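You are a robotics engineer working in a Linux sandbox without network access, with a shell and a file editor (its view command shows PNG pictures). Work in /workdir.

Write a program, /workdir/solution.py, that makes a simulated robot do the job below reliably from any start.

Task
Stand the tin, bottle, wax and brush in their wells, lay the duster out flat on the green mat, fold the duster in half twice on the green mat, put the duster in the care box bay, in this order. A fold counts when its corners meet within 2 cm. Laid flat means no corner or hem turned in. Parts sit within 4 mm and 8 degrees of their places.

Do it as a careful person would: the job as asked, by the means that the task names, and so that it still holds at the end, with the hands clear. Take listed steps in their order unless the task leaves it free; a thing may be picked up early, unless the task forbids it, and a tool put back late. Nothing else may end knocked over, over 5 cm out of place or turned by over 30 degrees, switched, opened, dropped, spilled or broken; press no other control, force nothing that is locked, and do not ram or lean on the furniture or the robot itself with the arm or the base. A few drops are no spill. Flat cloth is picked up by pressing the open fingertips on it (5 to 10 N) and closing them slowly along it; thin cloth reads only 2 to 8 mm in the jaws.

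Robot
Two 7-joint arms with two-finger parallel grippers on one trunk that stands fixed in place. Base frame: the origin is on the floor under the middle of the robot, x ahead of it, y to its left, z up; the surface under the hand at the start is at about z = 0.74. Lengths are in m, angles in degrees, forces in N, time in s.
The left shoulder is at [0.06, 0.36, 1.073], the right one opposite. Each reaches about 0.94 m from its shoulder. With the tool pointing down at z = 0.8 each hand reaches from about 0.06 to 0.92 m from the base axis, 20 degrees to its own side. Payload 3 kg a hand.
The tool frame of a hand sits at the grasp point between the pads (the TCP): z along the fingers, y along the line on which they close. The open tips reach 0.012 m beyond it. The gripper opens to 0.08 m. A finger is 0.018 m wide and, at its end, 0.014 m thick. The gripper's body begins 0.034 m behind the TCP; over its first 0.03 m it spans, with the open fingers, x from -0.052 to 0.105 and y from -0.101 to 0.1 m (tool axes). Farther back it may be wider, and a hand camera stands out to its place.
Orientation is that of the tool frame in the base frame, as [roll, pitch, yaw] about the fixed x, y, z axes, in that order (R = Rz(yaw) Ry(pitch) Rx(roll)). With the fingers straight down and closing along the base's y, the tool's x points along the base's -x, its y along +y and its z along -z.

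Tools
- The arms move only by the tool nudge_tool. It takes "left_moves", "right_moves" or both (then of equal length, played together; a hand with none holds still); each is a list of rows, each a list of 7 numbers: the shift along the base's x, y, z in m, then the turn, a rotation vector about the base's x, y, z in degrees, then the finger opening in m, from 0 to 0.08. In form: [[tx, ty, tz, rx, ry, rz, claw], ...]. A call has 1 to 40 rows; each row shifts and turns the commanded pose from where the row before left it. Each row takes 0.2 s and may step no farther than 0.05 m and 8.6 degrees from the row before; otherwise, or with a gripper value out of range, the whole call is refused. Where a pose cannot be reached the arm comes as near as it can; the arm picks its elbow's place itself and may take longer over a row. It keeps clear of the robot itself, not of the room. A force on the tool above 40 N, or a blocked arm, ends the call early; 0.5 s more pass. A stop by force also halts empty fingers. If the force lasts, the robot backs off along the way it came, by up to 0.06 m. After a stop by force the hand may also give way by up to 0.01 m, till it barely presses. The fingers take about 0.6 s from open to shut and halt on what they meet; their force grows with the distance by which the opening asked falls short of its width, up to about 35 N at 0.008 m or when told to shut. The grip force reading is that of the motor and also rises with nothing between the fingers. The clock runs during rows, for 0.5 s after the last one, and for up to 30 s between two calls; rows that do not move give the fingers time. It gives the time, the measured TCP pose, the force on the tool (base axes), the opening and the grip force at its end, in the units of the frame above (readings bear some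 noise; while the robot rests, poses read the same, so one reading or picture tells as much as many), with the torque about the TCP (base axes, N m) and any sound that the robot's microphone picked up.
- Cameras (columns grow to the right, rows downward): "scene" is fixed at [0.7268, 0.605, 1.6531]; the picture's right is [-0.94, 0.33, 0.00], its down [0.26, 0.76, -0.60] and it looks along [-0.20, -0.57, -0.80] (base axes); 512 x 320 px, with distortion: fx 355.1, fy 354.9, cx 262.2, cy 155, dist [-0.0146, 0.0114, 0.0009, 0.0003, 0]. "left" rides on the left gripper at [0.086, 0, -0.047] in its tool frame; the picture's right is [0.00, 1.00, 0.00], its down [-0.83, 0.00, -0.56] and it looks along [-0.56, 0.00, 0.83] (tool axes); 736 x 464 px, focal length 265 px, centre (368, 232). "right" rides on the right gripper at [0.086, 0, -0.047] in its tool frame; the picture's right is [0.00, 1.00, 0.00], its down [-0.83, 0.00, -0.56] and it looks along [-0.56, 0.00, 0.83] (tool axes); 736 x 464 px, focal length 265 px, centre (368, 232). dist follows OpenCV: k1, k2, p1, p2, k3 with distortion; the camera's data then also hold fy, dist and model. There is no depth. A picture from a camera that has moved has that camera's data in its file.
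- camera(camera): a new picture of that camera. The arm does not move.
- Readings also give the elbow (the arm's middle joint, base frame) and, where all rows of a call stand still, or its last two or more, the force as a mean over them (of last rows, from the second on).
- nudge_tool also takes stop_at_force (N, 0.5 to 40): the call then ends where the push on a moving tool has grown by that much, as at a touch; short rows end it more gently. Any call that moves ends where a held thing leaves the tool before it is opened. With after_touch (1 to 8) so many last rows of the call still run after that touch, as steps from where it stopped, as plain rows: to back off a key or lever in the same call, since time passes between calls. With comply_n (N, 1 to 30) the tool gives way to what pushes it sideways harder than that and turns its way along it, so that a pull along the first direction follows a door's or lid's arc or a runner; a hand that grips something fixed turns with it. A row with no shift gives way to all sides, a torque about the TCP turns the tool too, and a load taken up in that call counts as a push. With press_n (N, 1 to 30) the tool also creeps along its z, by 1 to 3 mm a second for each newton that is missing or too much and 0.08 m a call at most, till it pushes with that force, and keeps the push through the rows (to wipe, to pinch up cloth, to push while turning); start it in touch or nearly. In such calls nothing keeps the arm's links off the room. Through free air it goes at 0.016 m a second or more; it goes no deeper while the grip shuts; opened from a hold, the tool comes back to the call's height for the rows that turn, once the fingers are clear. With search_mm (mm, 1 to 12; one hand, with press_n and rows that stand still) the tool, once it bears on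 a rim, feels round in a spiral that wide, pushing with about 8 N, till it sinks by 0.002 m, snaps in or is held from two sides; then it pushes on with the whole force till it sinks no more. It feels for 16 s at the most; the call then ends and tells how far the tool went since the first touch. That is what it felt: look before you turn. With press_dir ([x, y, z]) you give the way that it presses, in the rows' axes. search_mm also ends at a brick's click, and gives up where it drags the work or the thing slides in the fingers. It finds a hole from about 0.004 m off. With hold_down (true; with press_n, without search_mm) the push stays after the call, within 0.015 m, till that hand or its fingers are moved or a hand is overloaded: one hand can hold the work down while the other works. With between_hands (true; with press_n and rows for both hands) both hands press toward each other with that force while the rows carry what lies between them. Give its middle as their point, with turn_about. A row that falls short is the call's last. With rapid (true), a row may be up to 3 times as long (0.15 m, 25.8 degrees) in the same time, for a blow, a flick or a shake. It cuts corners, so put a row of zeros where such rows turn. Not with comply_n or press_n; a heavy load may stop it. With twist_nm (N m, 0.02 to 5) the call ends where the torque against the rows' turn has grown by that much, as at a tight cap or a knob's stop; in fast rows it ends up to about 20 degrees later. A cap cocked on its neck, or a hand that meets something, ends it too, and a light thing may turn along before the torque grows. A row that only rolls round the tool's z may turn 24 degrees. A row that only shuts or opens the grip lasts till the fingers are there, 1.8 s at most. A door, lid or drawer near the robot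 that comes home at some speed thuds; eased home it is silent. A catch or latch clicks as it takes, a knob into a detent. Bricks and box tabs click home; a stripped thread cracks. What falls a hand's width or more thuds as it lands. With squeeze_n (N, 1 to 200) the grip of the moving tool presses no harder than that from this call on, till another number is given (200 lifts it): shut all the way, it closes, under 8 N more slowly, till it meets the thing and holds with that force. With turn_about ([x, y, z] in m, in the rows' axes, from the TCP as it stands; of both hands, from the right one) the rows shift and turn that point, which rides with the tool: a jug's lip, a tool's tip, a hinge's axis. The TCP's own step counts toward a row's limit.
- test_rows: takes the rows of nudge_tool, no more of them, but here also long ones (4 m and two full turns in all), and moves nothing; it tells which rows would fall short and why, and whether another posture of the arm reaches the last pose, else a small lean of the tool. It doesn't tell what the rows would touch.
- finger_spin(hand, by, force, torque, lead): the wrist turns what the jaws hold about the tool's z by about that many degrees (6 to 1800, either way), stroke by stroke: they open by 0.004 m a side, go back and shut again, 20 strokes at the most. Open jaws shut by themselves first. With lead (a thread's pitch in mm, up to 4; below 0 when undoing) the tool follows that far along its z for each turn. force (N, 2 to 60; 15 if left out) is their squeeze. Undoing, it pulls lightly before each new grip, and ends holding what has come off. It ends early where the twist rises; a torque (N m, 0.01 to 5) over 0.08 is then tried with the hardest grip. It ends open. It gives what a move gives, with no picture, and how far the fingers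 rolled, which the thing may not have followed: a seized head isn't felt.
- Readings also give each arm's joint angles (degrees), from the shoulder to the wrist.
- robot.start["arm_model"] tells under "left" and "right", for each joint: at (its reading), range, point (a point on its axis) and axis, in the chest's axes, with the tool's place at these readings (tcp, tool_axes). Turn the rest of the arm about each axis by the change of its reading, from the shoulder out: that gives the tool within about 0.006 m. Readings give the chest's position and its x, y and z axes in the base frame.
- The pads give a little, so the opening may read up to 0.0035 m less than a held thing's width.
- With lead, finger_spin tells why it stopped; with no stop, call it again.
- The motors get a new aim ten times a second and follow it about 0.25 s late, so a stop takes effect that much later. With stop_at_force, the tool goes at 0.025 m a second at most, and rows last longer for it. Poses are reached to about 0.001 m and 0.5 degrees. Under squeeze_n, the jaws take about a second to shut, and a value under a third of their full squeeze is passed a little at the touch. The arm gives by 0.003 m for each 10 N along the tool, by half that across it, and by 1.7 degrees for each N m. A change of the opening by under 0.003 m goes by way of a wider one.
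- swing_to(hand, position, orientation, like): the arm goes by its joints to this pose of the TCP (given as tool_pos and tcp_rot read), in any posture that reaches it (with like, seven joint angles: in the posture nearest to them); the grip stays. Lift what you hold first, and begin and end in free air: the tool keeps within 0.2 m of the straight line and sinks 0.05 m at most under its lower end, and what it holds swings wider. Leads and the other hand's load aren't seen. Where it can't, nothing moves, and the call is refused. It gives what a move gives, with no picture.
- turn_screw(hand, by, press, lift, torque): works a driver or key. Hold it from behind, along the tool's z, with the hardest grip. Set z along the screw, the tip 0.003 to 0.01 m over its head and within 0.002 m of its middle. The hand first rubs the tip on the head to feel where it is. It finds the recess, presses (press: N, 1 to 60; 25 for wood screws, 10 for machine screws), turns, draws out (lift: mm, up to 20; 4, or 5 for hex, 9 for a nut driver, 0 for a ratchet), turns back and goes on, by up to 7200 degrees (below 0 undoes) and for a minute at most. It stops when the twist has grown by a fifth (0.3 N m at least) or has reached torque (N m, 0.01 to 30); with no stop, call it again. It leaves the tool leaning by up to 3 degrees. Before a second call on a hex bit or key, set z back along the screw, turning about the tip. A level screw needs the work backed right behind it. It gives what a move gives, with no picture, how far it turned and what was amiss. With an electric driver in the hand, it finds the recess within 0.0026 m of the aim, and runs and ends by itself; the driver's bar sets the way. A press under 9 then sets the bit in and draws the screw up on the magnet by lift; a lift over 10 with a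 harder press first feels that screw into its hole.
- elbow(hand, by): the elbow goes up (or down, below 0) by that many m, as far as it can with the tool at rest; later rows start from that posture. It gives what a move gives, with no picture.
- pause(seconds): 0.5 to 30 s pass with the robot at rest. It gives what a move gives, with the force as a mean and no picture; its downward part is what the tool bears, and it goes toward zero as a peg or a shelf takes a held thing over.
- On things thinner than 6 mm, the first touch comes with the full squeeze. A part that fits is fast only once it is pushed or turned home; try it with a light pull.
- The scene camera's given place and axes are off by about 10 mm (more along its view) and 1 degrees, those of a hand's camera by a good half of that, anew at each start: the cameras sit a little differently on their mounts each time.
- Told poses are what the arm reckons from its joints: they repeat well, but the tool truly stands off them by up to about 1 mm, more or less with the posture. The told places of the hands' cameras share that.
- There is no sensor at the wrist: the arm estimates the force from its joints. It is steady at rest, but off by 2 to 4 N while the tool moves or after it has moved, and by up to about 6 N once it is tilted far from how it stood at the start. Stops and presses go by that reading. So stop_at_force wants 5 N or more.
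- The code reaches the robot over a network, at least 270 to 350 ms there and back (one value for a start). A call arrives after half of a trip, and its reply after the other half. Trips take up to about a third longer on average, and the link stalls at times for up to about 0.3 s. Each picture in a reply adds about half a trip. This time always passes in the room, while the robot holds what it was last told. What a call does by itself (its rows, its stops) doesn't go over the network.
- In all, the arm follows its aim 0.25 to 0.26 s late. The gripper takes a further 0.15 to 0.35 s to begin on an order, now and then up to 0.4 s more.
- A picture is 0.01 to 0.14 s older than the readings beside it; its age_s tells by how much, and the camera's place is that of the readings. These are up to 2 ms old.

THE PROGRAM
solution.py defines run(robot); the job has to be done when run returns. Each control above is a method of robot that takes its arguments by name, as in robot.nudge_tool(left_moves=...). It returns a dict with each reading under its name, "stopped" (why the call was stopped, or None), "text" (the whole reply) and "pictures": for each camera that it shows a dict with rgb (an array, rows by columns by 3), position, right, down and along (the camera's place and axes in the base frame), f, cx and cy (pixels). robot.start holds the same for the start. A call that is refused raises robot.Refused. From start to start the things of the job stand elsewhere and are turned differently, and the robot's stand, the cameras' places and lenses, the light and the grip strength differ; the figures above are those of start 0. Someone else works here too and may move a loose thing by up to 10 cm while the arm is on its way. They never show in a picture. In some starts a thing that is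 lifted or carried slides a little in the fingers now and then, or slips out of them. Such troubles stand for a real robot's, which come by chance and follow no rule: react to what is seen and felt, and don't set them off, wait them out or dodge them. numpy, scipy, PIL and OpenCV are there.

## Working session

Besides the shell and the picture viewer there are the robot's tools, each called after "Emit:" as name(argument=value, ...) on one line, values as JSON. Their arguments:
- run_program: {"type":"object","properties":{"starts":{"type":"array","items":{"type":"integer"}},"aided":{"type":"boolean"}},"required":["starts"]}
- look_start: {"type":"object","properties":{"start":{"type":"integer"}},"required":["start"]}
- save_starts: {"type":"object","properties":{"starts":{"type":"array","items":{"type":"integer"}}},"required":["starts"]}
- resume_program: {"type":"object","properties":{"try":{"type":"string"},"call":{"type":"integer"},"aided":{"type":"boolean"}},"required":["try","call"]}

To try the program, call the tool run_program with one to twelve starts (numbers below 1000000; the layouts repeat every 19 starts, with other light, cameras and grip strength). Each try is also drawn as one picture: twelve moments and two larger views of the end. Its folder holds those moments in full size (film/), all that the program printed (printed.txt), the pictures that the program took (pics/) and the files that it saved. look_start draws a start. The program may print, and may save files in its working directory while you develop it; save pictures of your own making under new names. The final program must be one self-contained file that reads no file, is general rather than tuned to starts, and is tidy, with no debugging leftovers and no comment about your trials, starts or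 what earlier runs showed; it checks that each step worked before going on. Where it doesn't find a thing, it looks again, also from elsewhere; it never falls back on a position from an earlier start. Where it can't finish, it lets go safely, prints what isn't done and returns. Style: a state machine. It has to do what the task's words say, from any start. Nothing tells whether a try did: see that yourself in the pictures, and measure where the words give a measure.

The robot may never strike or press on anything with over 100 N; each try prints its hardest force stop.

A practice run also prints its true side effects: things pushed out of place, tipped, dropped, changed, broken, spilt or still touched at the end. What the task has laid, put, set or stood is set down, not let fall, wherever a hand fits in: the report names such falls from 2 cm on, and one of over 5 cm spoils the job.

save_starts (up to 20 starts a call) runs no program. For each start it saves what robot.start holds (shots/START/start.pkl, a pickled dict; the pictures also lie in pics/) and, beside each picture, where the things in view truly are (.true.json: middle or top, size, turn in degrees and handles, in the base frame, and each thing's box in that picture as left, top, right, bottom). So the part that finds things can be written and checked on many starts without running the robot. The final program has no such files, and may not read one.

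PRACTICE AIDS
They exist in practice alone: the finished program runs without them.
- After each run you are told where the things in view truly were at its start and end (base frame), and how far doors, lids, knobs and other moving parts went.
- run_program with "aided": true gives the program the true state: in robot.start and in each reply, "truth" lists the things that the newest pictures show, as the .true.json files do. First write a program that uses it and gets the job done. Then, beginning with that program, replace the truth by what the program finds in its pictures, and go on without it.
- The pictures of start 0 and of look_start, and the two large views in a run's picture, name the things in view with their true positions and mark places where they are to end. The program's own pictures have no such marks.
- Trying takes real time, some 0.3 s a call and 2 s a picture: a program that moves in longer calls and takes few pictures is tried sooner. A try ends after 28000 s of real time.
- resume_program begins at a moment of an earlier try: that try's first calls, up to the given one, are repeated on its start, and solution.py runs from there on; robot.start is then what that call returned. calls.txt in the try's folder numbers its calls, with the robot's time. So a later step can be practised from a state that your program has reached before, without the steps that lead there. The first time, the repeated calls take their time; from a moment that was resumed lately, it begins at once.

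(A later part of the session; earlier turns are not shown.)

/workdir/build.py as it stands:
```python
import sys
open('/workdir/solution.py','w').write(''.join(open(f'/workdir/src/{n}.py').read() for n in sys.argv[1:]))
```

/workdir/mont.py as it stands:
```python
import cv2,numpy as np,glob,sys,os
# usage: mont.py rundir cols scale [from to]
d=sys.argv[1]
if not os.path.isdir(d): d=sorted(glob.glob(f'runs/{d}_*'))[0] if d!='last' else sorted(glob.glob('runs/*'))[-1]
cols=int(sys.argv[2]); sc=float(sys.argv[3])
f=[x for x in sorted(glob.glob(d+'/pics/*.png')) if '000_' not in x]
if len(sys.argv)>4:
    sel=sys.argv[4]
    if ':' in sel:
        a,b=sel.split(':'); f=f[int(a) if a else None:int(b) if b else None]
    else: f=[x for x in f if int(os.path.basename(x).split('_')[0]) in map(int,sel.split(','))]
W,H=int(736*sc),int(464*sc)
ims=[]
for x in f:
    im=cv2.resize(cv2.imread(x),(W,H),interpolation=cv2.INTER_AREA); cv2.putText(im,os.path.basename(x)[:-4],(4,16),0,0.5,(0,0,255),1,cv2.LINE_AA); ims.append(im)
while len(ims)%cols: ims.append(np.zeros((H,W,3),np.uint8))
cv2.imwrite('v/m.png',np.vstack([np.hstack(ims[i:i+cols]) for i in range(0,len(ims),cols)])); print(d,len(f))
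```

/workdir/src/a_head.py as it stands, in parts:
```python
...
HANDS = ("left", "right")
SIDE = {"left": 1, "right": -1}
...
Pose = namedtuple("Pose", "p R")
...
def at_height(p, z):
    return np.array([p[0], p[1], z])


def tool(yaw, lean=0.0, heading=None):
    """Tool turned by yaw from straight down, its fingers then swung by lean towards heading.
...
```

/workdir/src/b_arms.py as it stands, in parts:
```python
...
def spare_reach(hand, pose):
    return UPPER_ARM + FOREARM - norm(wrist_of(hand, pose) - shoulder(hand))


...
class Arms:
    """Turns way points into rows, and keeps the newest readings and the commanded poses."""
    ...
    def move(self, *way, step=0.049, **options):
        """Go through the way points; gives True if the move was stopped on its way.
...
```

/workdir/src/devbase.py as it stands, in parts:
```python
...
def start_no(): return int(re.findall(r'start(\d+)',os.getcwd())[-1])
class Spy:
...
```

View /workdir/v/m.png

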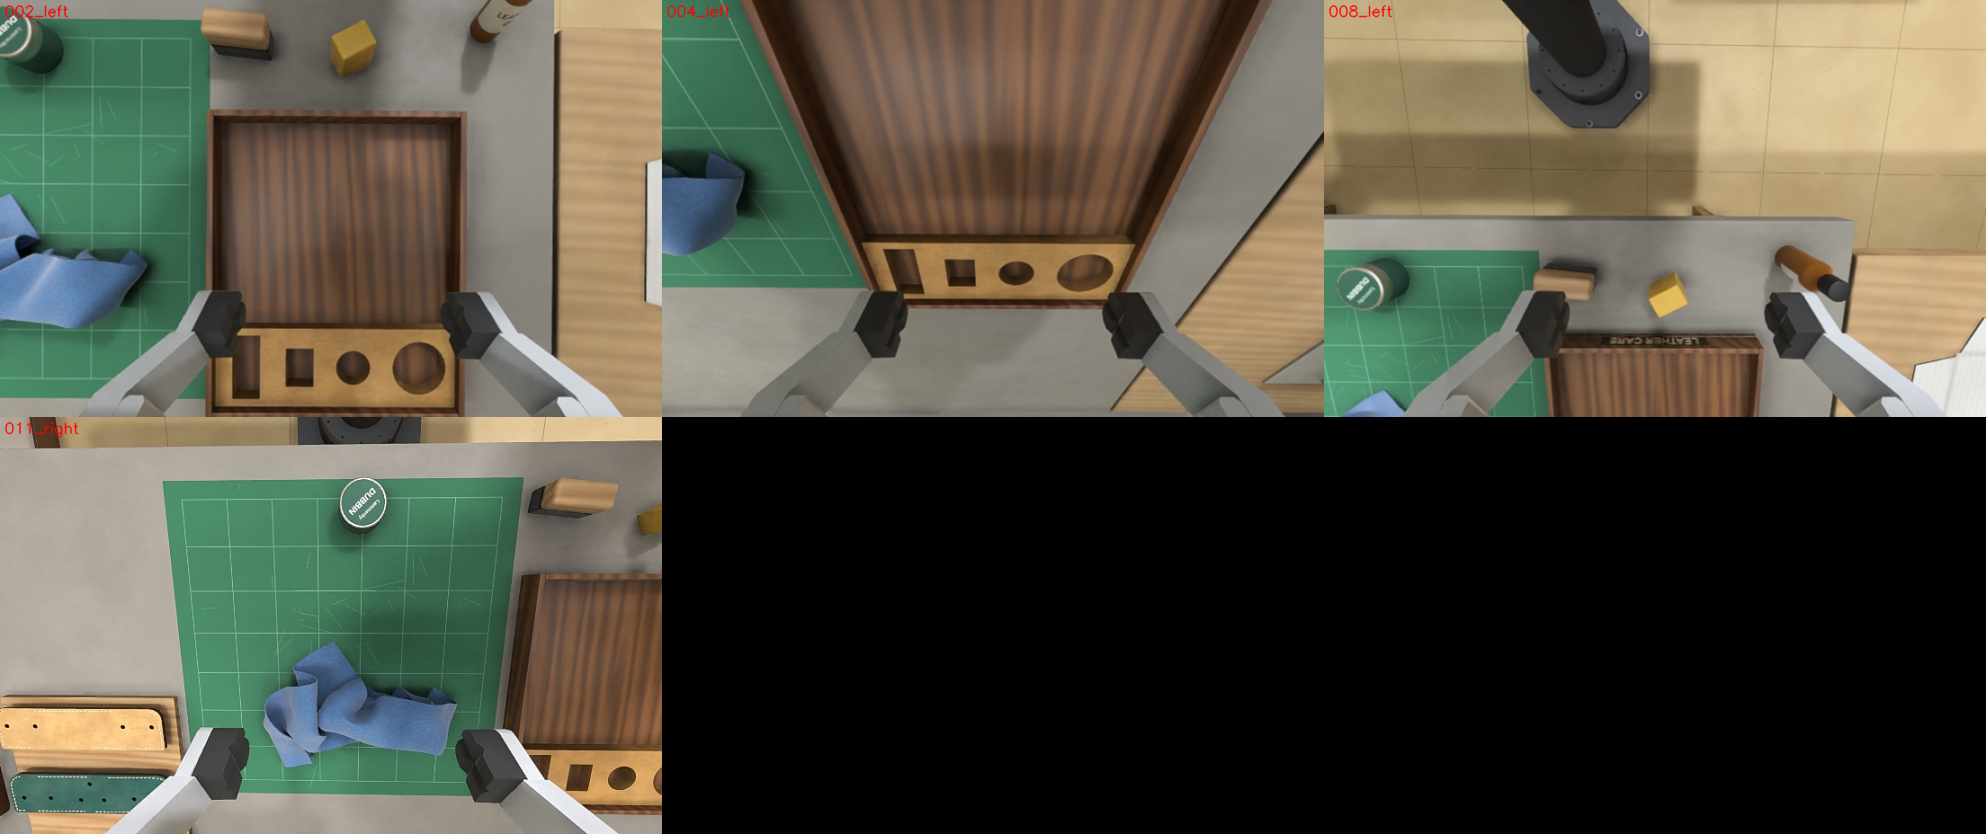

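```bash
cd /workdir; ls runs/006_start0/pics | grep png | tr '\n' ' '; python3 mont.py runs/006_start0 3 0.9 0:12; cat runs/006_start0/log.txt | cut -c1-170 | head -40
```

```text
000_left.png 000_right.png 000_scene.png 003_left.png 006_left.png 008_left.png 010_left.png 017_right.png 020_right.png runs/006_start0 6
/workdir/runs/006_start0
#1 t=2.3 right pos [0.4495, -0.4202, 1.0493] err 0.9 rot [-180.0, 0.3, -179.8] F [0.9, 1.2, -1.4] w 0.0802 g 0.0 stop None q [0.7, -26.1, -9.2, 148.3, -4.7, 57.2, -5.2]
#2 t=4.3 left pos [0.5005, 0.3954, 0.8543] err 0.7 rot [-179.9, -0.1, 180.0] F [-1.4, -1.3, -1.0] w 0.0802 g 0.1 stop None q [-1.0, 7.0, -3.4, 148.5, 1.3, 24.6, -5.6]
# 3 pic left real 1.7
    [[0.72, 0.035, 0.741], [0.735, -0.064, 0.741], [0.814, -0.114, 0.755], [0.663, -0.088, 0.741]] 0.23 0.795 {}
#4 t=6.5 left pos [0.5342, 0.2583, 0.8321] err 1.1 rot [179.8, -0.1, -179.9] F [-0.7, 1.0, 0.0] w 0.0802 g 0.1 stop None q [10.4, 15.6, 1.6, 140.1, -1.4, 24.4, 13.3]
# 5 pic left real 1.9
    [[0.72, 0.035, 0.741], [0.735, -0.064, 0.741], [0.814, -0.114, 0.755], [0.663, -0.088, 0.741]] 0.23 0.795 {}
#6 t=8.4 left pos [0.5206, 0.1516, 0.8322] err 0.6 rot [179.8, 0.0, -179.9] F [-0.8, -0.4, -0.1] w 0.0802 g 0.0 stop None q [19.9, 18.0, 4.1, 136.1, -3.3, 26.1, 26.9]
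# 7 pic left real 1.4
    [[0.72, 0.035, 0.741], [0.735, -0.064, 0.741], [0.814, -0.114, 0.755], [0.663, -0.088, 0.741]] 0.23 0.795 {}
#8 t=11.0 left pos [0.5258, -0.0585, 0.829] err 0.5 rot [179.8, -0.1, -179.9] F [-0.8, -0.3, 0.3] w 0.0802 g 0.1 stop None q [35.7, 33.3, 6.4, 109.8, -6.0, 37.4, 46.0]
# 9 pic left real 1.4
    [[0.72, 0.035, 0.741], [0.735, -0.064, 0.741], [0.814, -0.114, 0.755], [0.663, -0.088, 0.741]] 0.23 0.795 {}
#10 t=13.7 left pos [0.4995, 0.1495, 0.9991] err 1.1 rot [-179.9, 0.1, 179.9] F [0.6, -0.5, -1.5] w 0.0802 g 0.0 stop None q [22.3, -5.1, 3.2, 136.0, 0.5, 49.0, 25.1]
#11 t=17.0 left pos [0.4995, 0.1495, 1.0001] err 0.7 rot [-179.8, -0.1, 89.8] F [-1.9, -0.7, -0.9] w 0.0304 g 0.1 stop None q [25.4, -4.9, 0.2, 135.6, 0.0, 49.6, -64.6]
#12 t=20.2 left pos [0.4997, 0.1499, 0.9999] err 0.3 rot [-179.8, -0.1, 0.7] F [0.0, -1.7, 0.0] w 0.0304 g 0.1 stop None q [28.4, -5.0, -2.8, 135.8, -0.6, 49.2, -153.3]
#13 t=23.7 right pos [0.4495, -0.1002, 1.0398] err 0.6 rot [-179.4, 55.9, -89.3] F [2.5, -1.6, -2.0] w 0.0802 g 0.2 stop None q [81.2, -29.0, -57.1, 150.7, 54.5, 32.9, -1
# 14 pic right real 2.6
    [[0.72, 0.035, 0.741], [0.735, -0.064, 0.741], [0.814, -0.114, 0.755], [0.663, -0.088, 0.741]] 0.23 0.795 {}
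#15 t=27.4 left pos [0.4995, 0.1494, 1.0002] err 0.8 rot [-179.8, -0.1, 90.1] F [-2.3, 0.0, -0.7] w 0.0304 g 0.1 stop None q [24.1, -4.9, 1.5, 135.5, 0.2, 49.6, -64.5]
# 16 pic right real 1.9
    [[0.72, 0.035, 0.741], [0.735, -0.064, 0.741], [0.814, -0.114, 0.755], [0.663, -0.088, 0.741]] 0.23 0.795 {}
#17 t=31.1 left pos [0.4993, 0.1491, 1.0001] err 1.1 rot [-179.9, 0.0, 0.9] F [-0.8, -1.7, -0.9] w 0.0304 g 0.0 stop None q [27.3, -5.0, -1.6, 135.7, -0.3, 49.4, -153.3]
#18 t=34.7 right pos [0.4499, -0.4199, 1.0502] err 0.2 rot [179.8, 0.0, 179.8] F [-0.5, 1.2, -2.0] w 0.0802 g 0.1 stop None q [-0.1, -25.8, -8.4, 148.0, -4.1, 57.7, -5.3]
#19 t=37.5 left pos [0.579, -0.1602, 0.7904] err 1.1 rot [-179.8, 0.3, -39.9] F [-1.0, 1.1, -0.8] w 0.0304 g 0.1 stop None q [41.0, 54.7, 5.5, 76.7, -6.2, 49.2, -171.6]
#20 t=40.3 left pos [0.5795, -0.1603, 0.7524] err 17.4 rot [-179.8, 0.1, -39.9] F [-1.3, -0.4, 0.5] w 0.0304 g 0.0 stop stopped in row 2 (left hand): the force on the too
LEAN x 0 [ 0.5795 -0.1603  0.7524]
#21 t=41.6 left pos [0.5795, -0.1599, 0.7997] err 0.6 rot [179.7, 0.0, -39.9] F [0.1, -1.4, -1.5] w 0.0304 g 0.1 stop None q [39.8, 53.5, 6.9, 77.6, -7.0, 49.3, -171.4]
#22 t=43.2 left pos [0.5803, -0.1597, 0.7896] err 0.6 rot [179.7, -30.3, -39.9] F [0.5, 0.6, -0.8] w 0.0304 g 0.0 stop None q [45.9, 49.3, -2.7, 100.6, -14.3, 0.0, -161.1
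#23 t=45.9 left pos [0.5798, -0.1604, 0.7549] err 19.9 rot [179.8, -30.2, -40.0] F [0.2, -0.4, 1.1] w 0.0304 g 0.1 stop stopped in row 2 (left hand): the force on the too
LEAN x 30 [ 0.5798 -0.1604  0.7549]
#24 t=47.1 left pos [0.5795, -0.1596, 0.8002] err 0.7 rot [-179.9, -29.8, -40.1] F [0.0, -1.8, -0.9] w 0.0304 g 0.0 stop None q [45.4, 47.7, -2.4, 101.1, -16.4, 1.6, -159
#25 t=48.3 left pos [0.5804, -0.1606, 0.7902] err 0.7 rot [-180.0, -44.7, -40.1] F [0.1, -0.4, 0.8] w 0.0304 g 0.0 stop None q [57.8, 54.4, -17.0, 103.5, -12.4, -21.6, -1
#26 t=51.0 left pos [0.58, -0.16, 0.7549] err 19.9 rot [-179.9, -44.8, -40.0] F [0.2, 1.0, 1.8] w 0.0304 g 0.1 stop stopped in row 2 (left hand): the force on the tool ch
LEAN x 45 [ 0.58   -0.16    0.7549]
#27 t=52.2 left pos [0.5802, -0.1597, 0.8004] err 0.5 rot [-179.9, -45.0, -40.1] F [0.3, 0.3, -2.4] w 0.0304 g 0.0 stop None q [58.6, 53.1, -18.1, 104.5, -13.7, -21.4, -1
#28 t=53.5 left pos [0.5806, -0.1603, 0.7919] err 2.0 rot [-180.0, -53.4, -40.2] F [0.8, 0.1, -1.2] w 0.0304 g 0.0 stop None q [58.6, 58.0, -15.7, 103.6, -0.2, -32.8, -16
#29 t=54.6 left pos [0.5808, -0.1614, 0.7838] err 48.8 rot [-180.0, -53.4, -40.1] F [2.1, -0.5, -1.0] w 0.0304 g 0.0 stop None q [60.2, 59.7, -18.0, 102.5, -1.6, -33.0, -
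LEAN x 55 [ 0.5808 -0.1614  0.7838]
```

View /workdir/v/m.png

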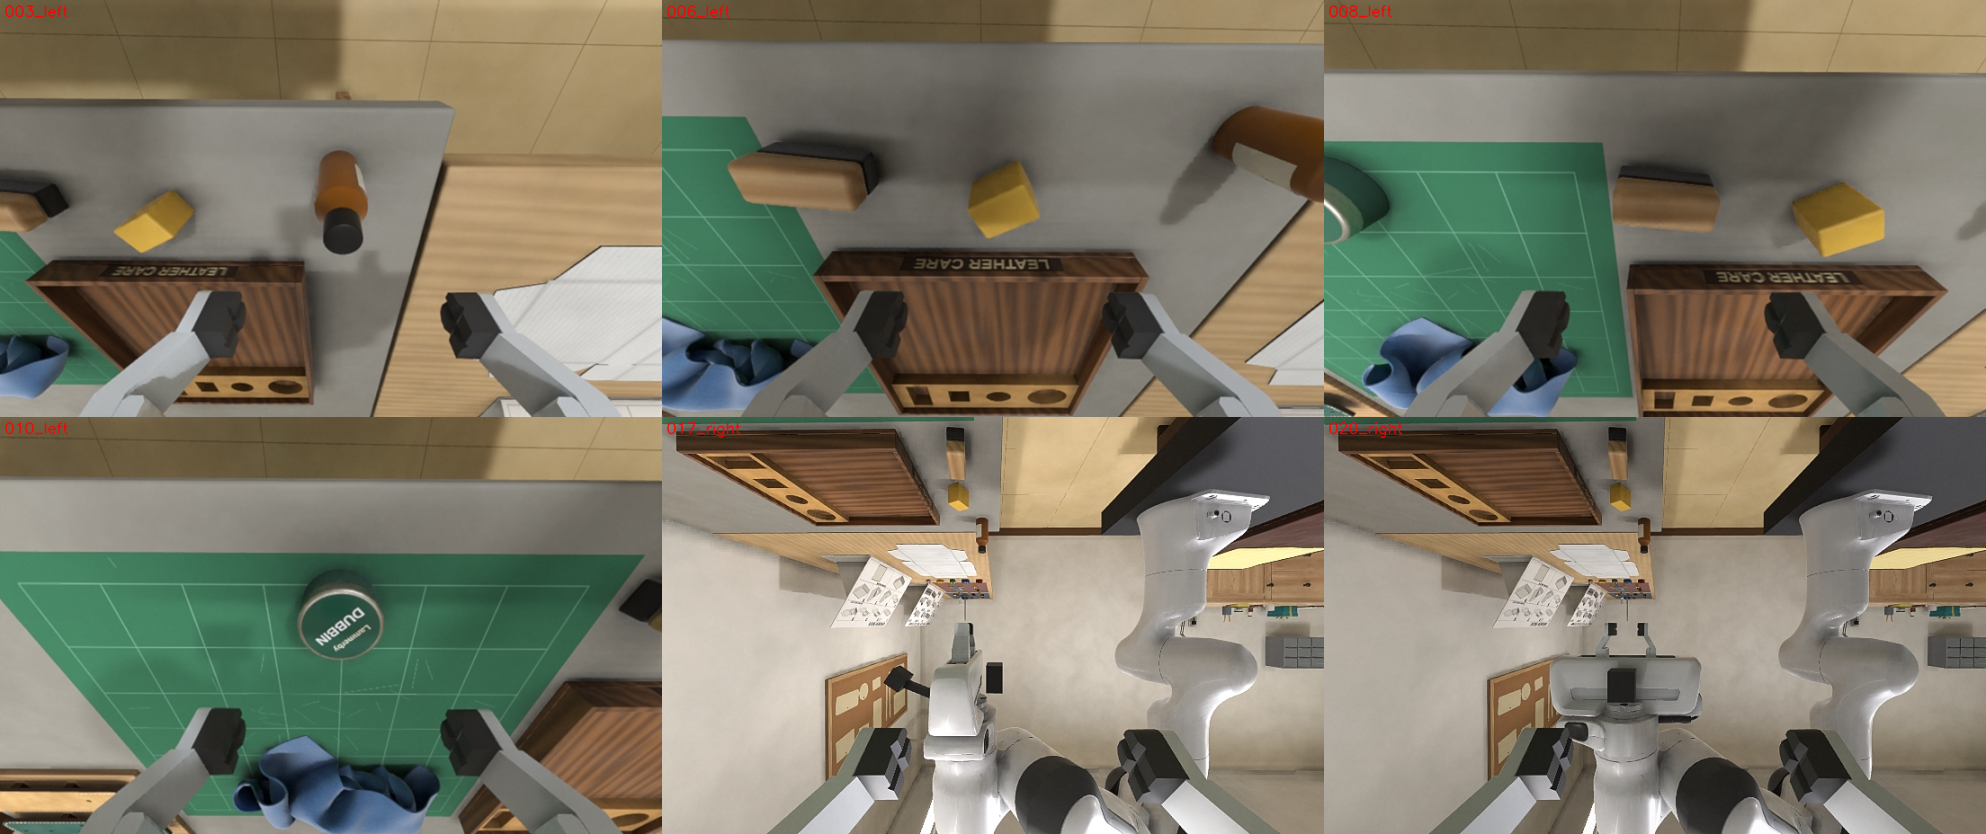

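```bash
cd /workdir; cat > src/exp2.py <<'E'

CAMERA_AT=np.array([0.086,0,-0.047])
def eye_pose(target,yaw,tilt,dist):
    R=tool(yaw,tilt-34); along=R@np.array([-0.56,0,0.83])
    return Pose(np.array(target)-dist*along-R@CAMERA_AT,R)
PARK={h:Pose(np.array([0.40,0.52*SIDE[h],1.02]),tool(-45*SIDE[h])) for h in HANDS}
def run(robot):
    robot=Spy(robot); A=Arms(robot); T=robot.truth
    mat=np.array(T['green mat']['top']); box=mat+[0.05,0.325,0]
    A.move({'left':PARK['left'],'right':eye_pose(mat+[-0.03,0.12,0],90,25,0.36)}); robot.camera(camera='right')
    A.move({'right':eye_pose(mat+[-0.09,0,0],180,0,0.40)}); robot.camera(camera='right')
    A.move({'right':PARK['right'],'left':eye_pose(box+[-0.10,-0.08,0],-90,25,0.34)}); robot.camera(camera='left')
    A.move({'left':eye_pose(box+[-0.20,-0.03,0],-180,0,0.36)}); robot.camera(camera='left')
    pickle.dump(dict(T),open('truth.pkl','wb'))
    rng=np.random.default_rng(start_no())
    for name in ('dubbin tin','oil bottle','wax block','horsehair brush'):
        c=np.array(T[name]['centre']); yaw=-rng.uniform(0,180); R=tool(yaw,-rng.uniform(0,40)*(yaw<-100))
        p=Pose(at_height(c,0.86),R)
        if spare_reach('left',p)<0.005: continue
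        A.move({'left':Pose(at_height(c,0.92),R)},{'left':p}); robot.camera(camera='left'); A.move({'left':at_height(c,0.92)})
E
python3 build.py a_head b_arms devbase exp2
```

```text
(no output)
```

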